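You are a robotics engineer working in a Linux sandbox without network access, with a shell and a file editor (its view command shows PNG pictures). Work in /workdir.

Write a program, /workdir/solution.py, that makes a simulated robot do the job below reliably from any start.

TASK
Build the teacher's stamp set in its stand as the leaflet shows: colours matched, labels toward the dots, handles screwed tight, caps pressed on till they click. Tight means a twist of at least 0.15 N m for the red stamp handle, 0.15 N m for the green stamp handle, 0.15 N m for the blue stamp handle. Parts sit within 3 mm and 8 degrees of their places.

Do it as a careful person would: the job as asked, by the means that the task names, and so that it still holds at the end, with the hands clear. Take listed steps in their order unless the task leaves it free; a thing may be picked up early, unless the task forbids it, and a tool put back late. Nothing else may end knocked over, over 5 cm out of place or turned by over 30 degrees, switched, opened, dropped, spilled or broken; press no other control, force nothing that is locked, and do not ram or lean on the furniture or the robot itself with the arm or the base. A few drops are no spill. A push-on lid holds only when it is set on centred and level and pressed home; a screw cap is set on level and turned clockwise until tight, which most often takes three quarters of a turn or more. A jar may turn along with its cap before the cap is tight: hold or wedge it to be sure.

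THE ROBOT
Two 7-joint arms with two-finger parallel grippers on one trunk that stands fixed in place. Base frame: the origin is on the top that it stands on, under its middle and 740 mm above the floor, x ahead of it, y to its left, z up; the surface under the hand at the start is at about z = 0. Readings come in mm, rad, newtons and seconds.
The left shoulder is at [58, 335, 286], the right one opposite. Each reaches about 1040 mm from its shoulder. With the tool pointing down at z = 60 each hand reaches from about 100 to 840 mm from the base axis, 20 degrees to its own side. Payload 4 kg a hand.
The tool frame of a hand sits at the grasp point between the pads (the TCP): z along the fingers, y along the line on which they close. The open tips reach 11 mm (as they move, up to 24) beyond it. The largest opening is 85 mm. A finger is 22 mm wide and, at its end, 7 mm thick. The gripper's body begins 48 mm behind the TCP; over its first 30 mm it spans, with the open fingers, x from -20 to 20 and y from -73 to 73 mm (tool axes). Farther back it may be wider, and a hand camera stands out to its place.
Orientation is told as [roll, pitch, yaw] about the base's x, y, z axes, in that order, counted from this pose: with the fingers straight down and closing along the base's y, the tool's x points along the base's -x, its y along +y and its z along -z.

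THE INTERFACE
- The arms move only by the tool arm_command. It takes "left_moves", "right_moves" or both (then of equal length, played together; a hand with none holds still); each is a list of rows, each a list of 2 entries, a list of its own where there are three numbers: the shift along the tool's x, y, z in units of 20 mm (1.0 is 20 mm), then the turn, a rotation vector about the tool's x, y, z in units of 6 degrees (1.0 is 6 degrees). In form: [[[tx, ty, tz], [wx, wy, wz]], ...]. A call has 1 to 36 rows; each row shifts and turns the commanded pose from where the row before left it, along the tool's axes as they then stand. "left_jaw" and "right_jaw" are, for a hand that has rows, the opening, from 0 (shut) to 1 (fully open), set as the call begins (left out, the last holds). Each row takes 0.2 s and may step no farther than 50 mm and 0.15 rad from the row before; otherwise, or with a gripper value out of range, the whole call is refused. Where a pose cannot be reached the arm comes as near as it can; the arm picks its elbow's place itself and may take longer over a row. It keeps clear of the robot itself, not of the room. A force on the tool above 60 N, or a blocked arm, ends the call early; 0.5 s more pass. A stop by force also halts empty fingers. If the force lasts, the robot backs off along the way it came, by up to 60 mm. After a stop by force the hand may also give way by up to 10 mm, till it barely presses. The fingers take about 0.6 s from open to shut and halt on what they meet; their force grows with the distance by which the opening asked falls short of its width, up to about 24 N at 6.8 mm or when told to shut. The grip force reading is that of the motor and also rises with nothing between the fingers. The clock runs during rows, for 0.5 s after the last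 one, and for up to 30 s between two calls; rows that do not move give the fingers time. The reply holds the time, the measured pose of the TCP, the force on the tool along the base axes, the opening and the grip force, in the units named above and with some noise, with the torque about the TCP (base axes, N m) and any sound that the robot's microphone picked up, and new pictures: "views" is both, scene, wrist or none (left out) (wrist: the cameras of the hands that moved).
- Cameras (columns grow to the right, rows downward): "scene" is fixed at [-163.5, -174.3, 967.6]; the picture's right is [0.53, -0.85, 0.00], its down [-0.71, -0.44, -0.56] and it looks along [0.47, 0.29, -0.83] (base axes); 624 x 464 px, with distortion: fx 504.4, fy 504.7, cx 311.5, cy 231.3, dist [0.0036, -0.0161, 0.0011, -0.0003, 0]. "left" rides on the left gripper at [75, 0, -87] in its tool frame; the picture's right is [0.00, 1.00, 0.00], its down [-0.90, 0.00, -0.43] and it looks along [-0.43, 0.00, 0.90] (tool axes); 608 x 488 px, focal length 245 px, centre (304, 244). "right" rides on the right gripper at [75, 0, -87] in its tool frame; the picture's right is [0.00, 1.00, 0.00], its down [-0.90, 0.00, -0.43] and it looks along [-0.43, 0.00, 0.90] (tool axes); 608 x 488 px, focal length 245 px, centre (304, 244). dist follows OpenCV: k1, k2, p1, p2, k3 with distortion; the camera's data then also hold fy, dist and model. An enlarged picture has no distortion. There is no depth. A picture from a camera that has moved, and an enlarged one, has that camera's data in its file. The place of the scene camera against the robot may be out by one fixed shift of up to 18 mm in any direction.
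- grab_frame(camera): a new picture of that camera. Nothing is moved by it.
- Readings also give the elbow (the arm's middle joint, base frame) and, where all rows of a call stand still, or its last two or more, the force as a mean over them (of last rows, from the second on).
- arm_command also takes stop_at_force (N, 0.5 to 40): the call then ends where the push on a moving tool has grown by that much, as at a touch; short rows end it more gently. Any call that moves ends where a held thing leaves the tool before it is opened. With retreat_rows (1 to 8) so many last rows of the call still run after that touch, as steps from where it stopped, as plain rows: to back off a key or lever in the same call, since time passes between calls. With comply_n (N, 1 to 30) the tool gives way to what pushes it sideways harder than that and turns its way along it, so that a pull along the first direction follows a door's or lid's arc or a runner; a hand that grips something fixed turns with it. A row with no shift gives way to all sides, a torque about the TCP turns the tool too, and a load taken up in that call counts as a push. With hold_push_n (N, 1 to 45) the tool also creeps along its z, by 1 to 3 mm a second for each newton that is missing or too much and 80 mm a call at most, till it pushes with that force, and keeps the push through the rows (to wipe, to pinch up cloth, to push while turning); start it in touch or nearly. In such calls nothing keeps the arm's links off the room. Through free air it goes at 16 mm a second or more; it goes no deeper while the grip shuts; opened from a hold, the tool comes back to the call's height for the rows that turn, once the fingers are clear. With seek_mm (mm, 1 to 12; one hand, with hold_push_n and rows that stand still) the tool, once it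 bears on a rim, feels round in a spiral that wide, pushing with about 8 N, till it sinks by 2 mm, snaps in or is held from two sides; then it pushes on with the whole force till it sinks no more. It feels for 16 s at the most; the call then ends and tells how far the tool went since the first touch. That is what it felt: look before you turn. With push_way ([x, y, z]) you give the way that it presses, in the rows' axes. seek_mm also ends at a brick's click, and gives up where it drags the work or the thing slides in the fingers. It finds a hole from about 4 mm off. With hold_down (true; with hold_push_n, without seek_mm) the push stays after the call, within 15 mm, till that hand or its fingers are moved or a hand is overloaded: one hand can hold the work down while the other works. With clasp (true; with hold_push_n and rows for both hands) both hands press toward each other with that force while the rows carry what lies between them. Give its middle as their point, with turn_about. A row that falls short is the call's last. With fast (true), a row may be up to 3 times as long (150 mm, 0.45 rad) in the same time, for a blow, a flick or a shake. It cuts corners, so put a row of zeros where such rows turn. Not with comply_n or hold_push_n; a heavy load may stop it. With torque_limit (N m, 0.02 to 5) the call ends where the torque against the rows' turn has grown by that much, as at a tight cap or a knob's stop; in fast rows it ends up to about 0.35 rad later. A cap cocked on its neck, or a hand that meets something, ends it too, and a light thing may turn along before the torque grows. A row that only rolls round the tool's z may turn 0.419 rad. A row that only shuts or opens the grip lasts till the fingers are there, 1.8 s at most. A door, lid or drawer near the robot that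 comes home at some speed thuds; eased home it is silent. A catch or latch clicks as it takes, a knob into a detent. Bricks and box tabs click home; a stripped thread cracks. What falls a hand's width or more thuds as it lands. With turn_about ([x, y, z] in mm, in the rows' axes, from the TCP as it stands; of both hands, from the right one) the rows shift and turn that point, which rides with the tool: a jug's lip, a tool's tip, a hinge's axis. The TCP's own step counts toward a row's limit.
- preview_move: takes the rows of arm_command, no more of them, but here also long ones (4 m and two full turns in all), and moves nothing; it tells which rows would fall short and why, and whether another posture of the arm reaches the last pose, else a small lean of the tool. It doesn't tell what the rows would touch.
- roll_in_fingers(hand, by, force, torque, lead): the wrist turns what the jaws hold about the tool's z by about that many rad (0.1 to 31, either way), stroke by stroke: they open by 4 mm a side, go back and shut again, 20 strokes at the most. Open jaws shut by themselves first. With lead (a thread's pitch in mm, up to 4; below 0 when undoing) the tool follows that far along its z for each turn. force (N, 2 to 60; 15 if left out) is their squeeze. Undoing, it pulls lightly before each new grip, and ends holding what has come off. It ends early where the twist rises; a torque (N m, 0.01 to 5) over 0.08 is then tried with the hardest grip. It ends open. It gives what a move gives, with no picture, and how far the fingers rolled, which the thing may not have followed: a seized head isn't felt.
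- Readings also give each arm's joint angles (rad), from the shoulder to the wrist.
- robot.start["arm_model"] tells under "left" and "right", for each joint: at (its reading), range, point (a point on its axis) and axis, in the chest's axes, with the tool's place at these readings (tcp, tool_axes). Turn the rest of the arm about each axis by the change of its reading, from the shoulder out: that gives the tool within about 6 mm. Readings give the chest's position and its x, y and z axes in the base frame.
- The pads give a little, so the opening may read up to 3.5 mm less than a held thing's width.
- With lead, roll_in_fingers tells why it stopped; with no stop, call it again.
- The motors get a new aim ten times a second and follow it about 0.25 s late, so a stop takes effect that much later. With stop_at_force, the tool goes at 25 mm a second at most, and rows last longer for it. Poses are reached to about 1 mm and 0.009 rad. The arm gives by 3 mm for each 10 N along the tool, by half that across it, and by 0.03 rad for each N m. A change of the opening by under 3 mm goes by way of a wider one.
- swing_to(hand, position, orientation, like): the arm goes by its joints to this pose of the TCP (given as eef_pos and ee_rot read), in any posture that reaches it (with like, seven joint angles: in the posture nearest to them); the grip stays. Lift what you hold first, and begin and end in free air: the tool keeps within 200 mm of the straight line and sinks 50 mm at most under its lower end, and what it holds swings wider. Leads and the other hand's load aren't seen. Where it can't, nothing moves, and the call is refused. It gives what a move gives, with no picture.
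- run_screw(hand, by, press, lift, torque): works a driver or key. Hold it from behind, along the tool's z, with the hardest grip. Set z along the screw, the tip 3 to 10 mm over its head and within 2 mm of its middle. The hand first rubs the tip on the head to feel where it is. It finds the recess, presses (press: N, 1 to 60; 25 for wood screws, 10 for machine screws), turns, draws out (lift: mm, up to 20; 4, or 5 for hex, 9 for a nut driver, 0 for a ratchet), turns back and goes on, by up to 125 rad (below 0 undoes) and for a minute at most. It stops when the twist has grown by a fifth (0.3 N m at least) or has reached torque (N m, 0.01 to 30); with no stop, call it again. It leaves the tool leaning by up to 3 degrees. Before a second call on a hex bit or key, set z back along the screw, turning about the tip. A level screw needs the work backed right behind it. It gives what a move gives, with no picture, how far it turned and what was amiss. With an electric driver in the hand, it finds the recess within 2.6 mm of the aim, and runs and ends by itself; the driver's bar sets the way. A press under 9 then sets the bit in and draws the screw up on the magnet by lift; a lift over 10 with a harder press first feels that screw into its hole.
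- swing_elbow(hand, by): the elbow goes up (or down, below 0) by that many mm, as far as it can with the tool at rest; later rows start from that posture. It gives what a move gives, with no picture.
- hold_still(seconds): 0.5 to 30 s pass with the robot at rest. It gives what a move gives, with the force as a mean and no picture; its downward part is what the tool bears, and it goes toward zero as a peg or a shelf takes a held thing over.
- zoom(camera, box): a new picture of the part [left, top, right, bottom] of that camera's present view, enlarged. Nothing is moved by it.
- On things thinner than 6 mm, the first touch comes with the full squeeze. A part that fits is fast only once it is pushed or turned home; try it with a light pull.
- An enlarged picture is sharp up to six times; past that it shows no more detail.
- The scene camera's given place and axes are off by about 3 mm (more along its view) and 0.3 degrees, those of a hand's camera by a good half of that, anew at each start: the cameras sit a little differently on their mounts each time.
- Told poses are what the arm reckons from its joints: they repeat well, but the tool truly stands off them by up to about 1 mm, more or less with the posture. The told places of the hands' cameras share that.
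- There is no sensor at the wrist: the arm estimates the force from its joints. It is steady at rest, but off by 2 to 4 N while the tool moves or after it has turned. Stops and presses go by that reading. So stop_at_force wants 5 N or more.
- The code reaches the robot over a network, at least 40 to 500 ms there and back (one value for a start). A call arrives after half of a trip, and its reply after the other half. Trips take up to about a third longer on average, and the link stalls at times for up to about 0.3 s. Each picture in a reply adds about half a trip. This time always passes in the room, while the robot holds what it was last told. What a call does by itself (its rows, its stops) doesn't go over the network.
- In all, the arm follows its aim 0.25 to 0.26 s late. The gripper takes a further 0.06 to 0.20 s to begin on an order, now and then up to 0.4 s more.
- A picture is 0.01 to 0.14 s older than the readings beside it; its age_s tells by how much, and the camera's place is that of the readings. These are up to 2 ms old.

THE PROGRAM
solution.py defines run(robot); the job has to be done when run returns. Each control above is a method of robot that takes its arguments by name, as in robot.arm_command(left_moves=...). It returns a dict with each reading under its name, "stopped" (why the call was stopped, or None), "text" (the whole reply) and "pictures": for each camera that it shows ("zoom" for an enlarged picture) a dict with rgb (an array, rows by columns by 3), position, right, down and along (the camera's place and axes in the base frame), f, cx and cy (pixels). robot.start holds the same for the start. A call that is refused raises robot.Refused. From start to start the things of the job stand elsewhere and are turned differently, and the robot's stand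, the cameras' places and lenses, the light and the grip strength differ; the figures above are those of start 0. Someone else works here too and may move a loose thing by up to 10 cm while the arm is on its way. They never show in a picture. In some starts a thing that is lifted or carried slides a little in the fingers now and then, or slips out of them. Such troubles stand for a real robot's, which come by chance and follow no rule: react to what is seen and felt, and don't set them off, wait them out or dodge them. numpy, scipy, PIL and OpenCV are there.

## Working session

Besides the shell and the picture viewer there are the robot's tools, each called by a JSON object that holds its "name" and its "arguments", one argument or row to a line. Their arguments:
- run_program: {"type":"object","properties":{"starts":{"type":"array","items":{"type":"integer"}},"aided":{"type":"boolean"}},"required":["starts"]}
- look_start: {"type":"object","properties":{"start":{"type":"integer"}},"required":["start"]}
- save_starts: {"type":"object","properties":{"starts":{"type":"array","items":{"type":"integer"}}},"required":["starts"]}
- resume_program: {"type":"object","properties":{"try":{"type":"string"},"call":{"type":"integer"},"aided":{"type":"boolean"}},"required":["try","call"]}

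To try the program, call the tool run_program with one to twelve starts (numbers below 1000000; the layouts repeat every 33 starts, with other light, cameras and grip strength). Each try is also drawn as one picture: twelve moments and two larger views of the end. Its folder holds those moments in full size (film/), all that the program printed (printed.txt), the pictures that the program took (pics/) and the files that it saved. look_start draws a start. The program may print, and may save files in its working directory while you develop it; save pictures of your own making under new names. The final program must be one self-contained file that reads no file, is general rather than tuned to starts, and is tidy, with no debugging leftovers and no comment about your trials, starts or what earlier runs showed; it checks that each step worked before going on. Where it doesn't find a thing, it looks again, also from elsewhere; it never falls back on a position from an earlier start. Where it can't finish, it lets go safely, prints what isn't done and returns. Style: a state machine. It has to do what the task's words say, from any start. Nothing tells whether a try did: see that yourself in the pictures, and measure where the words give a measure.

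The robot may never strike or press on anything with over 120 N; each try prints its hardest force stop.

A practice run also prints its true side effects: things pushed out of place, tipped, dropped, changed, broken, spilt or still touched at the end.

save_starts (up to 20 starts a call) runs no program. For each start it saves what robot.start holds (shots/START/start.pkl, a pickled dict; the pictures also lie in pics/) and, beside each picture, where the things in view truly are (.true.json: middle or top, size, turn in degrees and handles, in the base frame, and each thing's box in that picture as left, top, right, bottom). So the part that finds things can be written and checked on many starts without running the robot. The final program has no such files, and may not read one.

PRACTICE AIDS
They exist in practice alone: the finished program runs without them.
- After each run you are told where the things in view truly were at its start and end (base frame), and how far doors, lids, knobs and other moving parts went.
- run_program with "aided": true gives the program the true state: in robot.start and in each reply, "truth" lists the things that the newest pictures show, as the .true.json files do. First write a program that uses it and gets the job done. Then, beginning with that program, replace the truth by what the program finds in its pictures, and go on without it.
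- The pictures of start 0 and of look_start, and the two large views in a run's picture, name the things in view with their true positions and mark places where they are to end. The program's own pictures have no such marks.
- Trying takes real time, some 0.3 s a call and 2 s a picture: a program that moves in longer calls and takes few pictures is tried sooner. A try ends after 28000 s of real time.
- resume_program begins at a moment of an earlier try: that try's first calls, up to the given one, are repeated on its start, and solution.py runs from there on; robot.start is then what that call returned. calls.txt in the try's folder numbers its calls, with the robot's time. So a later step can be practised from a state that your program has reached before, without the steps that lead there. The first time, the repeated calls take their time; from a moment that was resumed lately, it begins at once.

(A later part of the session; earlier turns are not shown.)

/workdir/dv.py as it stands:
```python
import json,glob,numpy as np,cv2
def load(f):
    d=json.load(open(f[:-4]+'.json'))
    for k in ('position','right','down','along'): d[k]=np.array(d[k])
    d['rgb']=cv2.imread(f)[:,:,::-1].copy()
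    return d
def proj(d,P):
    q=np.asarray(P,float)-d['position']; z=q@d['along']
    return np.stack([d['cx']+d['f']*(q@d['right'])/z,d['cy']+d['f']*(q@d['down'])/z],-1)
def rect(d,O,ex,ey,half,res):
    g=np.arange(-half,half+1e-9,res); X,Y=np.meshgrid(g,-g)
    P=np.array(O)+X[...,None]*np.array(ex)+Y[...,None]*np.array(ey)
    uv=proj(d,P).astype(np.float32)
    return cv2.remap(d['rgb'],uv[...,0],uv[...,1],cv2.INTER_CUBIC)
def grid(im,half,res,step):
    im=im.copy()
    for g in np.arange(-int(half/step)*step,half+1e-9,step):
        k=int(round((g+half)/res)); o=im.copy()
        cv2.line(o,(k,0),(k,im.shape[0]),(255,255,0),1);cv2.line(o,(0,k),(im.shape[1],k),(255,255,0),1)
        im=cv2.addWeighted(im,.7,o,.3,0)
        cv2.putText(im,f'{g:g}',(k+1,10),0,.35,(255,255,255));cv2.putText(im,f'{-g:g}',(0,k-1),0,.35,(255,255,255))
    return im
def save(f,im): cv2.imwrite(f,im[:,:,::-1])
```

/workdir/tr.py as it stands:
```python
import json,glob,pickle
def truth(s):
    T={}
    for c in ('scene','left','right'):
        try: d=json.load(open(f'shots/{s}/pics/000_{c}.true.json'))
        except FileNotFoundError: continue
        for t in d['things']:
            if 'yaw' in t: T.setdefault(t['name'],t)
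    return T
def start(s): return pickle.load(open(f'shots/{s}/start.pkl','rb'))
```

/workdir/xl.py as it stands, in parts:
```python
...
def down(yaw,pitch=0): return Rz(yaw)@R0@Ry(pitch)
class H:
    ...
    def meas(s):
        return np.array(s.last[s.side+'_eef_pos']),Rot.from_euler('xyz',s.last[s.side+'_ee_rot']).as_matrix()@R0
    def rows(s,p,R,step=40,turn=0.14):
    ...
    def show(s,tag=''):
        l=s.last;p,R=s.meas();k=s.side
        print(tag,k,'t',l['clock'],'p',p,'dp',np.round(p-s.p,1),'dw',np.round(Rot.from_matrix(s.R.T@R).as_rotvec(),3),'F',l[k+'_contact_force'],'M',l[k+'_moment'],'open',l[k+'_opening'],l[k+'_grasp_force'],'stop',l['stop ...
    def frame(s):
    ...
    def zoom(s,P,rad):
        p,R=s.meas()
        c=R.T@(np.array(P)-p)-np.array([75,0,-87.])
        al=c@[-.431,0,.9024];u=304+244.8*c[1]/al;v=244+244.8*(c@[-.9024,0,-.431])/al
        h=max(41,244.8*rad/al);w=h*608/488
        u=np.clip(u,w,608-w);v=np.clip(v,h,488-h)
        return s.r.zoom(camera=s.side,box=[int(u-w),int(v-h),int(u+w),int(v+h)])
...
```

View /workdir/v/a.png

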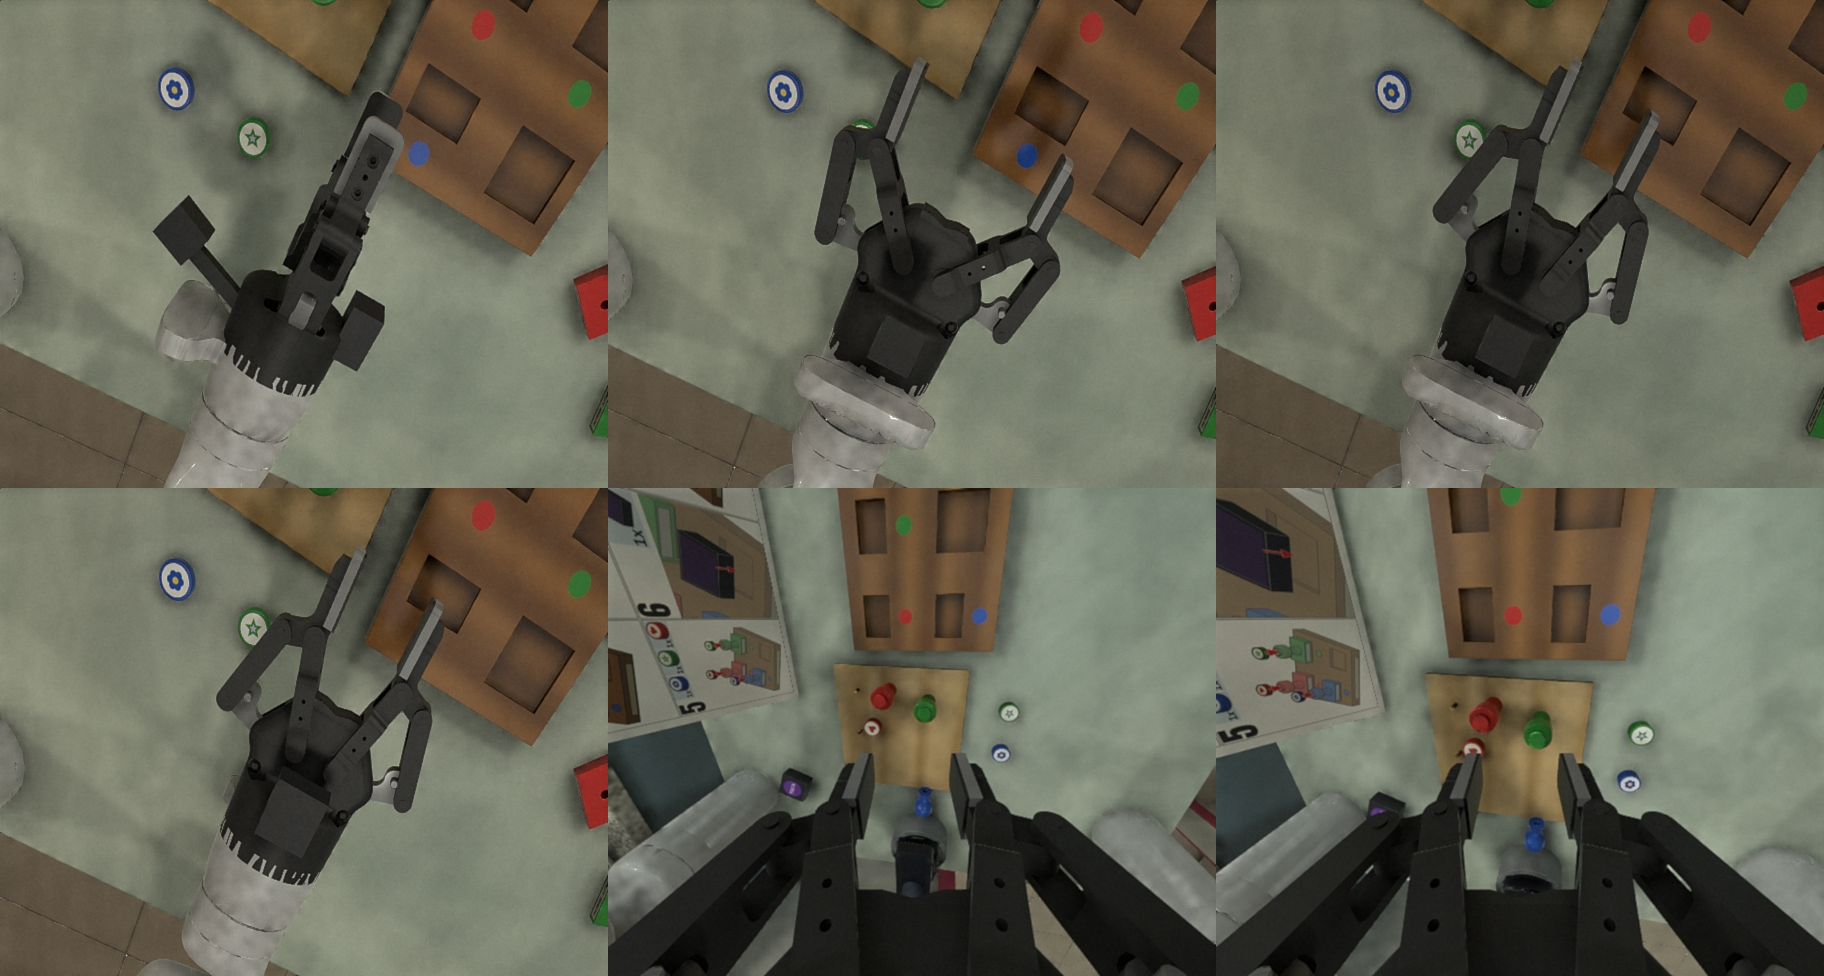

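```bash
cd /workdir
python3 -c "
from dv import *
fs=sorted(glob.glob('runs/008_start5/pics/*zoom.png'))
ims=[]
for k in (0,1,2):
    ims.append(grid(rect(load(fs[k]),[330,-40-90,200],[1,0,0],[0,1,0],120,.4),120,.4,20))
save('v/a.png',np.hstack(ims))
d=load('runs/008_start5/pics/'+sorted(f.split('/')[-1] for f in glob.glob('runs/008_start5/pics/*right.png'))[-3]); print(d['position'])
"; cat shots/5/pics/000_scene.json; python3 - <<'E'
from dv import *
# robot body seen from scene cameras: overlay trial cylinders
ims=[]
for s in (0,4,5,20,22,8):
    d=load(f'shots/{s}/pics/000_scene.png'); im=cv2.resize(d['rgb'],None,fx=3,fy=3,interpolation=cv2.INTER_CUBIC)
    a=np.linspace(0,6.29,40)
    for r,z in ((47,0),(47,40),(16,100),(16,200),(16,300),(16,450)):
        cv2.polylines(im,[(proj(d,np.c_[r*np.cos(a),r*np.sin(a),0*a+z])*3).astype(np.int32)],0,(255,255,0))
    cv2.polylines(im,[(proj(d,[[25,25,80],[-100,25,80],[-100,-25,80],[25,-25,80]])*3).astype(np.int32)],1,(255,0,255))
    c=(proj(d,[0,0,120])*3).astype(int); x=np.clip(c[0]-300,0,im.shape[1]-600); y=np.clip(c[1]-300,0,im.shape[0]-600)
    ims.append(im[y:y+600,x:x+600])
save('v/b.png',np.vstack([np.hstack(ims[:3]),np.hstack(ims[3:])]))
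E
```

```text
[ 374.3 -111.7  326.1]
{"position": [-90.6, -275.4, 804.2], "right": [0.5438, -0.8392, 0.0], "down": [-0.6539, -0.4237, -0.6268], "along": [0.526, 0.3408, -0.7792], "f": 507.1, "cx": 311.5, "cy": 231.3, "fy": 507.3, "dist": [0.0036, -0.0161, 0.0011, -0.0003, 0], "model": "radial", "age_s": 0.03}
```

View /workdir/v/a.png

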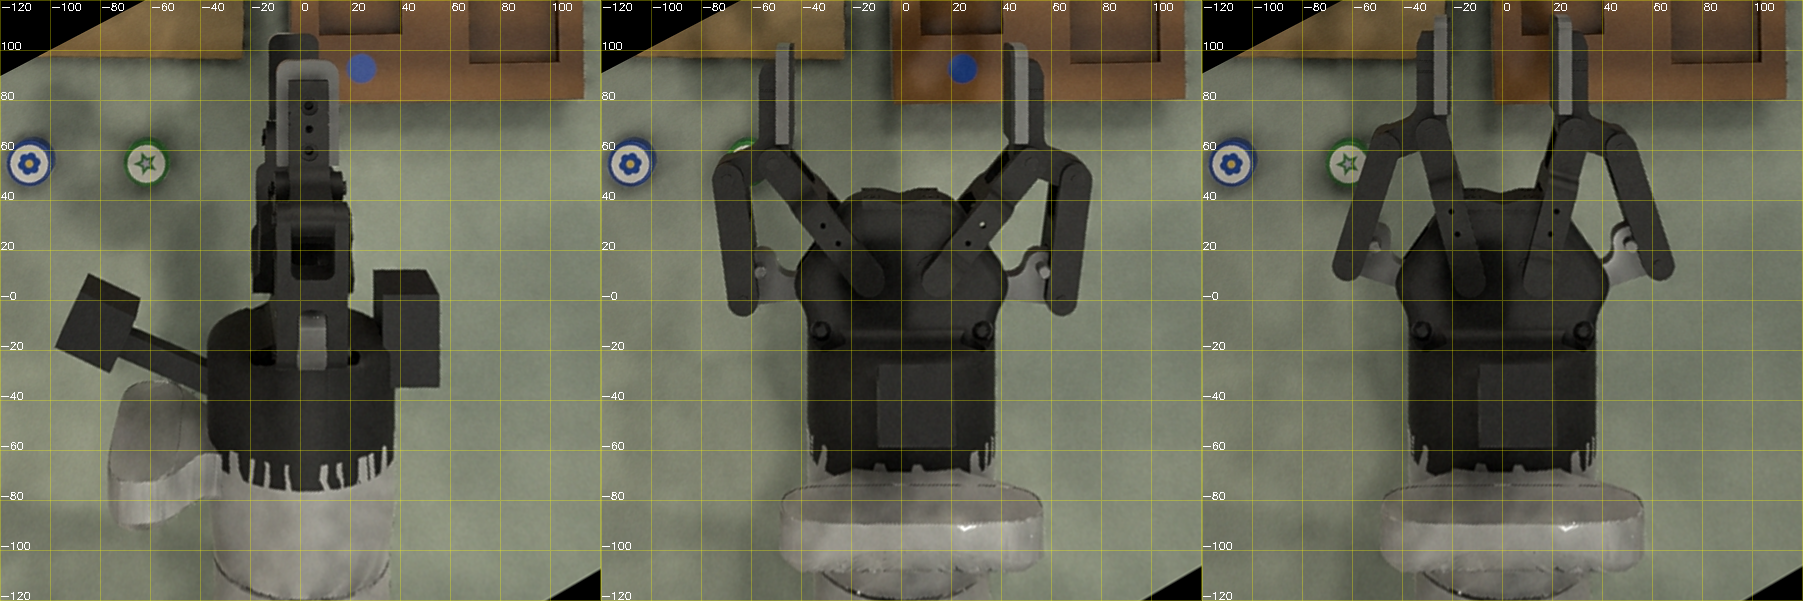

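View /workdir/v/b.png

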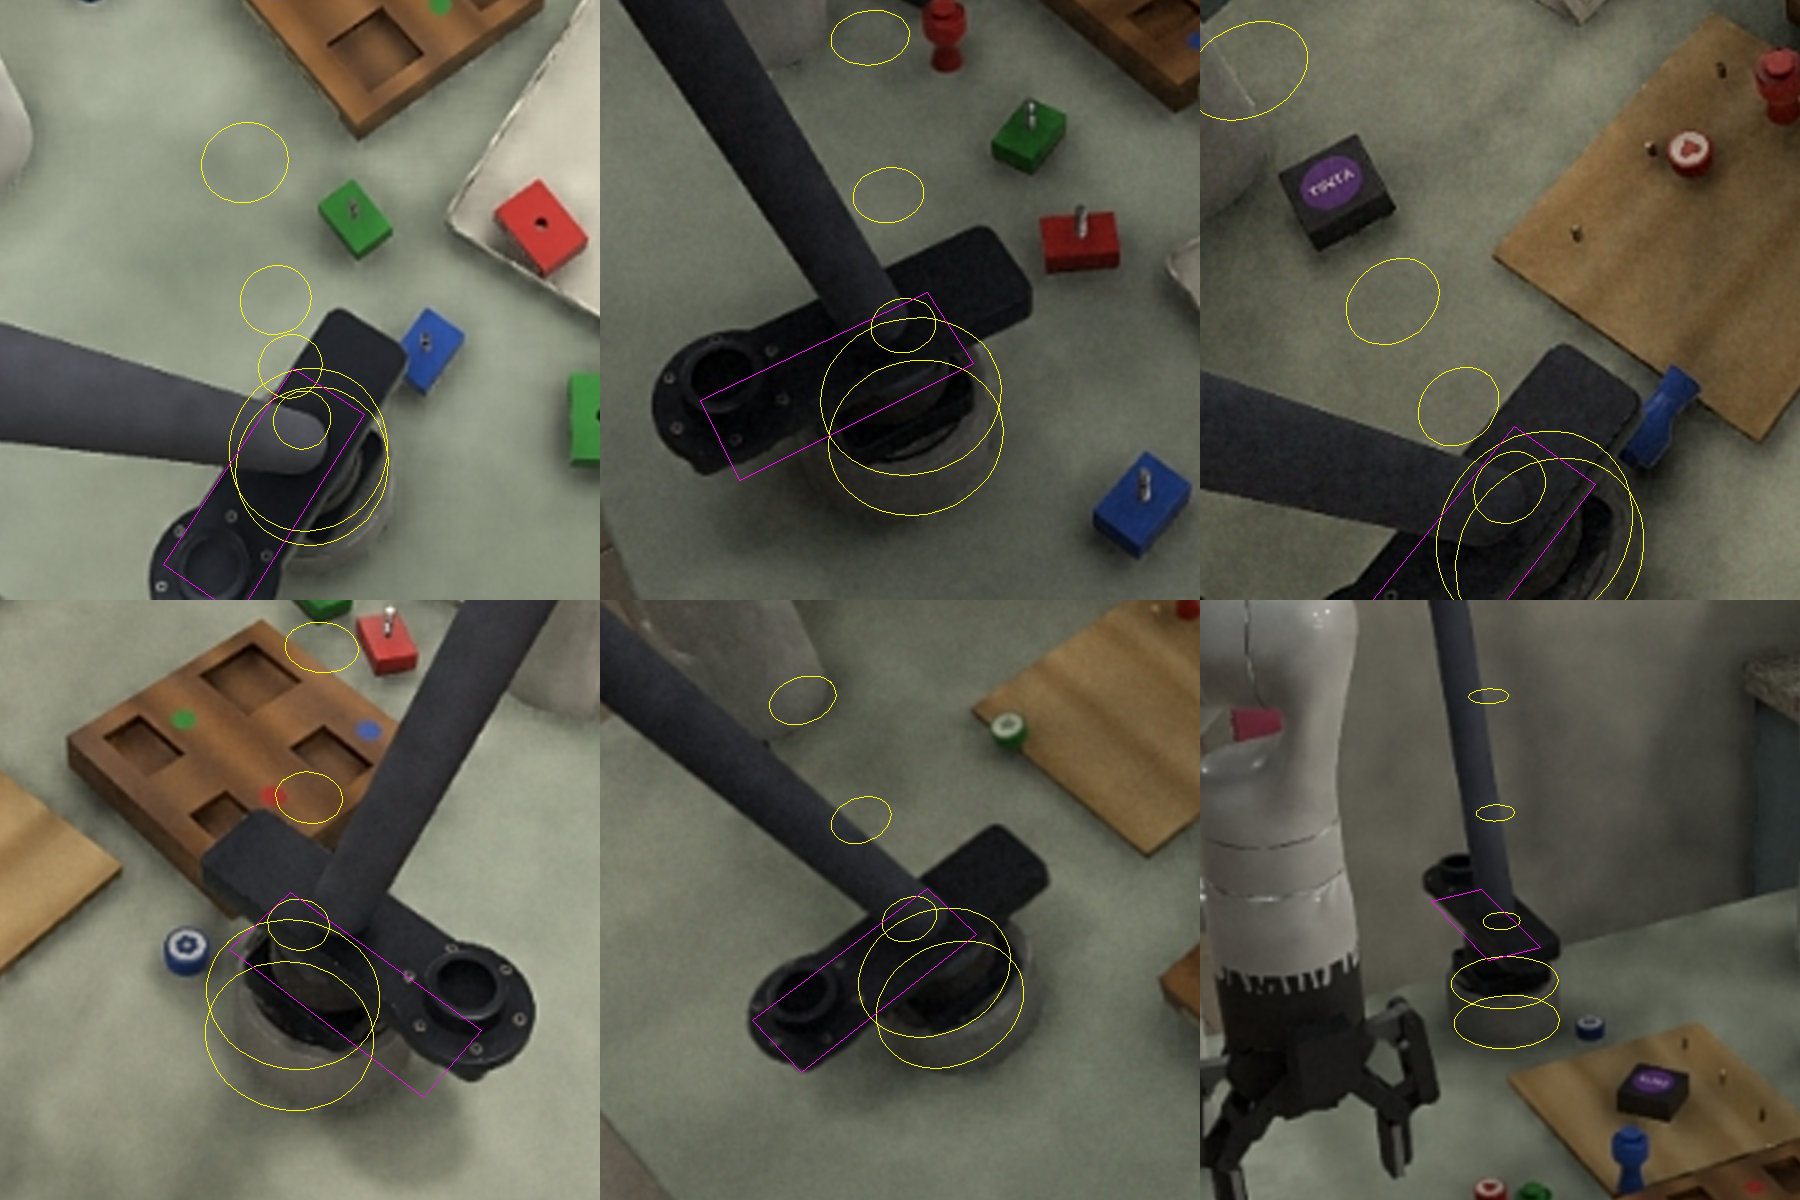

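```bash
cd /workdir
mkdir -p src dev; cat > src/10_base.py <<'E'
"""Builds the teacher's stamp set in its stand: dies, mounts, handles, caps, ink pad.

Lengths are in mm and angles in rad. A pose is a 4 x 4 matrix in the base frame, unless its name says otherwise.
"""
import itertools
from dataclasses import dataclass, field

import cv2
import numpy as np
from scipy import ndimage
from scipy.spatial.transform import Rotation

UP = np.array([0.0, 0.0, 1.0])
TOOL_DOWN = np.diag([-1.0, 1.0, -1.0])


# ---------------------------------------------------------------------------------------------------- geometry

def turn(vector):
    """Rotation matrix of a rotation vector."""
    return Rotation.from_rotvec(vector).as_matrix()


def turn_vector(matrix):
    return Rotation.from_matrix(matrix).as_rotvec()


def yawed(angle):
    return turn([0.0, 0.0, angle])


def pose(position=(0.0, 0.0, 0.0), rotation=None):
    out = np.eye(4)
    out[:3, 3] = position
    if rotation is not None:
        out[:3, :3] = rotation
    return out


def inverse(T):
    return pose(-T[:3, :3].T @ T[:3, 3], T[:3, :3].T)


def apply(T, points):
    return np.asarray(points, float) @ T[:3, :3].T + T[:3, 3]


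def shifted(T, by):
    return pose(T[:3, 3] + by, T[:3, :3])


def unit(vector):
    return vector / max(np.linalg.norm(vector), 1e-9)


def wrapped(angle):
    return (angle + np.pi) % (2 * np.pi) - np.pi


def swing(start, end):
    """The shortest rotation vector that takes one direction to another."""
    axis = np.cross(start, end)
    if np.linalg.norm(axis) < 1e-6:
        axis = np.cross(start, [0.6, 0.8, 0.1])
    return unit(axis) * np.arccos(np.clip(np.dot(start, end), -1.0, 1.0))


def tilt_of(T):
    return np.arccos(np.clip(T[2, 2], -1.0, 1.0))


def yaw_of(T):
    """The turn about the vertical that is left when the tilt is taken out."""
    level = turn(swing(T[:3, 2], UP)) @ T[:3, :3]
    return np.arctan2(level[1, 0], level[0, 0])


def gap(A, B):
    """Distance and angle between two poses."""
    return np.linalg.norm(A[:3, 3] - B[:3, 3]), np.linalg.norm(turn_vector(A[:3, :3].T @ B[:3, :3]))


def between(A, B, share):
    spin = turn_vector(A[:3, :3].T @ B[:3, :3])
    return pose(A[:3, 3] + share * (B[:3, 3] - A[:3, 3]), A[:3, :3] @ turn(share * spin))


def tool_pose(position, yaw):
    """A tool pose with the fingers straight down."""
    return pose(position, yawed(yaw) @ TOOL_DOWN)

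E
cat > src/20_arm.py <<'E'

# -------------------------------------------------------------------------------------------------------- arms

STILL_ROW = [[0.0, 0.0, 0.0], [0.0, 0.0, 0.0]]
MAX_ROWS = 36
FULL_OPENING = 85.0


def tip_reach(opening):
    """How far the finger tips stand beyond the TCP."""
    return np.sqrt(57.5 ** 2 - (opening / 2 - 5.5) ** 2) - 33.0


def row_between(A, B):
    step = inverse(A) @ B
    return [(step[:3, 3] / 20.0).tolist(), (np.degrees(turn_vector(step[:3, :3])) / 6.0).tolist()]


def subdivided(start, path, step=45.0, angle=0.14):
    """The poses of a path, with more put in so that no step is too long for a row."""
    out = []
    for goal in path:
        distance, spin = gap(start, goal)
        count = int(max(1, np.ceil(distance / step), np.ceil(spin / angle)))
        out += [between(start, goal, (k + 1) / count) for k in range(count)]
        start = goal
    return out


class Arm:
    """One arm with its gripper and camera: readings, moves in absolute poses, and a rough model of its reach."""

    def __init__(self, robot, side):
        self.robot, self.side = robot, side
        start = robot.start
        model = start["arm_model"][side]
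        chest = pose(start["chest position"], np.array(start["chest axes"]).T)
        joints = apply(chest, model["point"])
        self.shoulder = np.array([joints[0][0], joints[0][1], joints[1][2]])
        self.upper_length = np.linalg.norm(joints[3] - joints[1])
        self.fore_length = np.linalg.norm(joints[5] - joints[3])
        self.hand_length = np.linalg.norm(apply(chest, model["tcp"]) - joints[5])
        self.roll_sign = np.sign(np.dot(model["axis"][6], -np.array(model["tool_axes"][2])))
        self.inward = -np.sign(self.shoulder[1])
        self.read(start)
        self.aim = self.pose
        self.mount_samples = [inverse(self.pose) @ camera_pose(start["pictures"][side])]
        self.camera_fix = np.eye(4)

    def read(self, reply):
        side = self.side
        self.pose = pose(reply[side + "_eef_pos"],
                         Rotation.from_euler("xyz", reply[side + "_ee_rot"]).as_matrix() @ TOOL_DOWN)
        self.opening = reply[side + "_opening"]
        self.force = np.array(reply[side + "_contact_force"])
        self.moment = np.array(reply[side + "_moment"])
        self.joints = np.array(reply[side + "_joint angles"])
        self.elbow = np.array(reply[side + "_elbow"])
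        self.stopped = reply["stopped"]
        self.reply = reply

    def move(self, path=(), opening=None, still=0, step=45.0, **options):
        """Follows poses by straight lines. True if the tool got there and the call was not stopped."""
        poses = subdivided(self.aim, path, step) + [None] * still
        while poses:
            batch, poses = poses[:MAX_ROWS], poses[MAX_ROWS:]
            rows = []
            for goal in batch:
                rows.append(STILL_ROW if goal is None else row_between(self.aim, goal))
                self.aim = self.aim if goal is None else goal
            arguments = dict(options, **{self.side + "_moves": rows})
            if opening is not None:
                arguments[self.side + "_jaw"] = float(np.clip(opening / FULL_OPENING, 0.0, 1.0))
            self.read(self.robot.arm_command(**arguments))
            distance, spin = gap(self.aim, self.pose)
            if self.stopped or distance > 1.8 or spin > 0.015:
                self.aim = self.pose
            if self.stopped or distance > 6.0 or spin > 0.04:
                return False
        return True

    def set_fingers(self, opening):
        self.move(opening=opening, still=3)

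    def in_reach(self, path):
        """Asks the robot whether it can follow the poses from where it stands."""
        poses = [self.aim] + list(path)
        rows = [row_between(A, B) for A, B in zip(poses, poses[1:])]
        try:
            return "fall short" not in self.robot.preview_move(**{self.side + "_moves": rows})["text"]
        except self.robot.Refused:
            return False

    def wrist_of(self, T):
        return T[:3, 3] - self.hand_length * T[:3, 2]

    def heading(self, T):
        wrist = self.wrist_of(T) - self.shoulder
        return np.arctan2(wrist[1], wrist[0])

    def split(self, T):
        """A tool orientation as lean and twist; at twist 0 the camera stands away from the shoulder."""
        lean = swing(-UP, T[:3, 2])
        level = turn(-lean) @ T[:3, :3]
        return lean, wrapped(np.arctan2(level[1, 0], level[0, 0]) - self.heading(T))

    def joined(self, position, lean, twist):
        T = pose(position, turn(lean) @ TOOL_DOWN)
        return pose(position, turn(lean) @ yawed(self.heading(T) + np.pi + twist) @ TOOL_DOWN)

    def elbow_of(self, T):
        line = self.wrist_of(T) - self.shoulder
        span = np.linalg.norm(line)
        along = (span ** 2 + self.upper_length ** 2 - self.fore_length ** 2) / (2 * span)
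        line = line / span
        return (self.shoulder + along * line
                + np.sqrt(max(self.upper_length ** 2 - along ** 2, 0.0)) * unit(UP - line[2] * line))

    def strain(self, T):
        """0 for an easy pose, growing toward the joints' ends; infinite beyond them."""
        wrist = self.wrist_of(T)
        span = np.linalg.norm(wrist - self.shoulder)
        longest = self.upper_length + self.fore_length
        bend = np.arccos(np.clip(np.dot(unit(wrist - self.elbow_of(T)), T[:3, 2]), -1.0, 1.0))
        twist = abs(self.split(T)[1])
        if not 0.345 * longest < span < 0.985 * longest or bend > 1.95 or twist > 2.95:
            return np.inf
        return (max(0.0, 0.43 - span / longest) * 12 + max(0.0, span / longest - 0.92) * 15
                + max(0.0, bend - 1.6) * 2 + max(0.0, twist - 2.2) * 2)

    def present_twist(self):
        """The twist, on the side of the last joint's dead zone where the arm really is."""
        twist = self.split(self.aim)[1]
        if abs(twist) > 2.4 and twist * self.roll_sign * self.joints[6] < -4.0:
            twist -= 2 * np.pi * np.sign(twist)
        return twist

    def sweep(self, start, goal, via=None):
        """Poses from start to goal that keep the wrist off the shoulder and out of the last joint's dead zone."""
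        (lean_a, twist_a), (lean_b, twist_b) = self.split(start), self.split(goal)
        if start is self.aim:
            twist_a = self.present_twist()
        a, b = start[:3, 3], goal[:3, 3]
        bow = np.zeros(3) if via is None else np.append(via, 0.0)
        spin = abs(twist_b - twist_a + wrapped(self.heading(goal) - self.heading(start)))
        count = int(np.ceil(max((np.linalg.norm(b - a) + np.linalg.norm(bow)) / 40.0,
                                np.hypot(spin, np.linalg.norm(lean_b - lean_a)) / 0.13, 1.0)))
        nearest = min([300.0] + [np.linalg.norm((self.wrist_of(T) - self.shoulder)[:2]) for T in (start, goal)])
        poses = []
        for share in np.linspace(0.0, 1.0, count + 1)[1:-1]:
            position = a + share * (b - a) + np.sin(np.pi * share) * bow
            lean = lean_a + share * (lean_b - lean_a)
            out = (position + self.hand_length * turn(lean) @ UP - self.shoulder) * [1.0, 1.0, 0.0]
            position = position + unit(out) * max(0.0, nearest - np.linalg.norm(out))
            poses.append(self.joined(position, lean, twist_a + share * (twist_b - twist_a)))
        return poses + [goal]

E
cat > src/30_view.py <<'E'

def camera_pose(picture):
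    axes = np.stack([picture["right"], picture["down"], picture["along"]], axis=1)
    return pose(picture["position"], Rotation.from_matrix(axes).as_matrix())

E
cat > dev/rec.py <<'E'


import pickle, sys, time


class Rec:
    """dev: records every call and reply"""
    def __init__(s, robot):
        s.r = robot; s.start = robot.start; s.Refused = robot.Refused; s.calls = []; s.t0 = time.time()
        s.calls.append(('start', {}, s.slim(robot.start)))
    def slim(s, rep):
        d = dict(rep); d['pictures'] = {k: {a: b for a, b in v.items() if a != 'rgb'} for k, v in rep.get('pictures', {}).items()}
        return d
    def __getattr__(s, name):
        f = getattr(s.r, name)
        def g(**kw):
            t = time.time(); rep = f(**kw)
            d = s.slim(rep); d['real'] = time.time() - t
            s.calls.append((name, kw, d)); return rep
        return g
    def dump(s):
        pickle.dump(s.calls, open('calls.pkl', 'wb'))
E
cat > dev/survey.py <<'E'


def run(robot):
    robot = Rec(robot)
    log = open('log.txt', 'w', buffering=1)
    arms = [Arm(robot, 'right'), Arm(robot, 'left')]
    def station(a, az, r=380):
        az = np.radians(az) * a.inward
        return a.joined([a.shoulder[0] + r * np.cos(az), a.shoulder[1] + r * np.sin(az), 340.], np.zeros(3), -a.inward * np.pi / 2 * -1)
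    def go(a, T, **kw):
        path = a.sweep(a.aim, T)
        ok = a.in_reach(path[::3] + [T])
        r = a.move(path, **kw) if ok else None
        print(a.side, ok, r, np.round(T[:3, 3]), gap(a.pose, T), a.joints, a.elbow, np.round(a.elbow_of(T)), round(a.split(T)[1], 2), a.reply['clock'], round(time.time() - robot.t0), file=log)
        return r
    for a in arms:
        a.move([shifted(a.aim, [0, 0, 345 - a.aim[2, 3]])])
    y = {t['name']: t for t in robot.start['truth']}
    ys = [t['centre'][1] for t in y.values() if 'stamp' in t['name'] or 'cap' in t['name']]
    for a in arms: go(a, station(a, 10))
    for a in arms:
        azs = [10, 55] + ([-35] if (a.side == 'left' and max(ys) > 450) or (a.side == 'right' and min(ys) < -300) else [])
        for az in azs:
            T = station(a, az)
            if not go(a, T, still=2, views='wrist'): continue
            for d in ([-60, 0, 0], [0, 60, 0]):
                a.move([T @ pose(d)], still=2, views='wrist')
        go(a, station(a, 10))
    print(time.time() - robot.t0, file=log)
    robot.dump()
E
cat > build.sh <<'E'
#!/bin/bash
cd /workdir
cat src/*.py > main.py
if [ "$1" = dev ]; then cat main.py dev/rec.py dev/$2.py > solution.py; else cp main.py solution.py; fi
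python3 -c "import ast;ast.parse(open('solution.py').read())"
E
chmod +x build.sh; ./build.sh dev survey; python3 -c "
from main import *
from tr import *
class R: pass
for s in (0,5,20,8):
  r=R(); r.start=start(s)
  for side in ('left','right'):
    a=Arm(r,side); print(s,side,a.shoulder,a.upper_length,a.fore_length,a.hand_length,a.roll_sign,a.split(a.pose)[1],a.present_twist(),a.joints[6],a.mount_samples[0][:3,3].round(1))
"
```

```text
0 left [ 59.868 330.224 285.8  ] 420.7914140125201 314.4003259624621 309.50008077544663 -1.0 2.5031957338245636 2.5031957338245636 -2.391 [ 75.2  -0.3 -88.4]
0 right [  60.132 -329.776  285.8  ] 420.7899914414714 314.4094523312249 309.50025848135505 1.0 2.2435123047648595 2.2435123047648595 2.238 [ 75.7  -0.2 -87.7]
5 left [ 60.332 329.976 285.8  ] 420.76574969225817 314.4928380613639 309.5001292407045 -1.0 3.085062468135292 3.085062468135292 -2.726 [ 75.3  -0.2 -87.8]
5 right [  60.068 -330.024  285.8  ] 420.7940275018589 314.4450117891419 309.50046849729705 1.0 2.6150942648865634 2.6150942648865634 2.48 [ 75.9  -0.4 -87.7]
20 left [ 59.8 330.1 285.8] 420.8082936445051 314.43910380231017 309.5004684972221 -1.0 -2.243999921794365 -2.243999921794365 2.272 [ 75.1  -0.3 -88.6]
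20 right [  59.8 -329.9  285.8] 420.8692671127223 314.4554181438126 309.5002584813138 1.0 -2.6563988085592642 -2.6563988085592642 -2.416 [ 75.4  -0.9 -87.9]
8 left [ 59.9 330.1 285.8] 420.78719086968425 314.3652970669632 309.50012924068386 -1.0 -2.75491849398803 -2.75491849398803 2.45 [ 75.8  -0.3 -88. ]
8 right [  59.9 -329.9  285.8] 420.85290779558596 314.41986260413 309.5002584813137 1.0 -3.129503302554605 -3.129503302554605 -2.555 [ 75.4  -0.4 -87.9]
```

```bash
cd /workdir && ls -la && cat build.sh && ls src dev runs
```

```text
total 96
drwxr-xr-x 10 agent agent  4096 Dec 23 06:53 .
drwxr-xr-x 22 root  root   4096 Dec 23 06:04 ..
drwxr-xr-x  2 agent agent  4096 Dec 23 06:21 __pycache__
-rwxr-xr-x  1 agent agent   213 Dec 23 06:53 build.sh
drwxr-xr-x  2 agent agent  4096 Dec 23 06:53 dev
-rw-r--r--  1 agent agent  1105 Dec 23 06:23 dv.py
-rw-r--r--  1 agent agent  9924 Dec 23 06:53 main.py
-rw-r--r--  1 agent agent  1667 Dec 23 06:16 maps.py
-rw-r--r--  1 agent agent   531 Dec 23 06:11 mont.py
drwxr-xr-x  2 agent agent  4096 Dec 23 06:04 pics
drwxr-xr-x  8 agent agent  4096 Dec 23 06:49 runs
drwxr-xr-x 42 agent agent  4096 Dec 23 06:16 shots
-rw-r--r--  1 agent agent 12117 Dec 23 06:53 solution.py
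drwxr-xr-x  2 agent agent  4096 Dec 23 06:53 src
drwxr-xr-x  3 agent agent  4096 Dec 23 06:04 start0
-rw-r--r--  1 agent agent   361 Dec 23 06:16 tr.py
drwxr-xr-x  2 agent agent  4096 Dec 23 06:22 v
-rw-r--r--  1 agent agent  2328 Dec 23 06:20 xl.py
#!/bin/bash
cd /workdir
cat src/*.py > main.py
if [ "$1" = dev ]; then cat main.py dev/rec.py dev/$2.py > solution.py; else cp main.py solution.py; fi
python3 -c "import ast;ast.parse(open('solution.py').read())"
dev:
rec.py
survey.py

runs:
003_start5
004_start5
005_start5
006_start5
007_start5
008_start5

src:
10_base.py
20_arm.py
30_view.py
```

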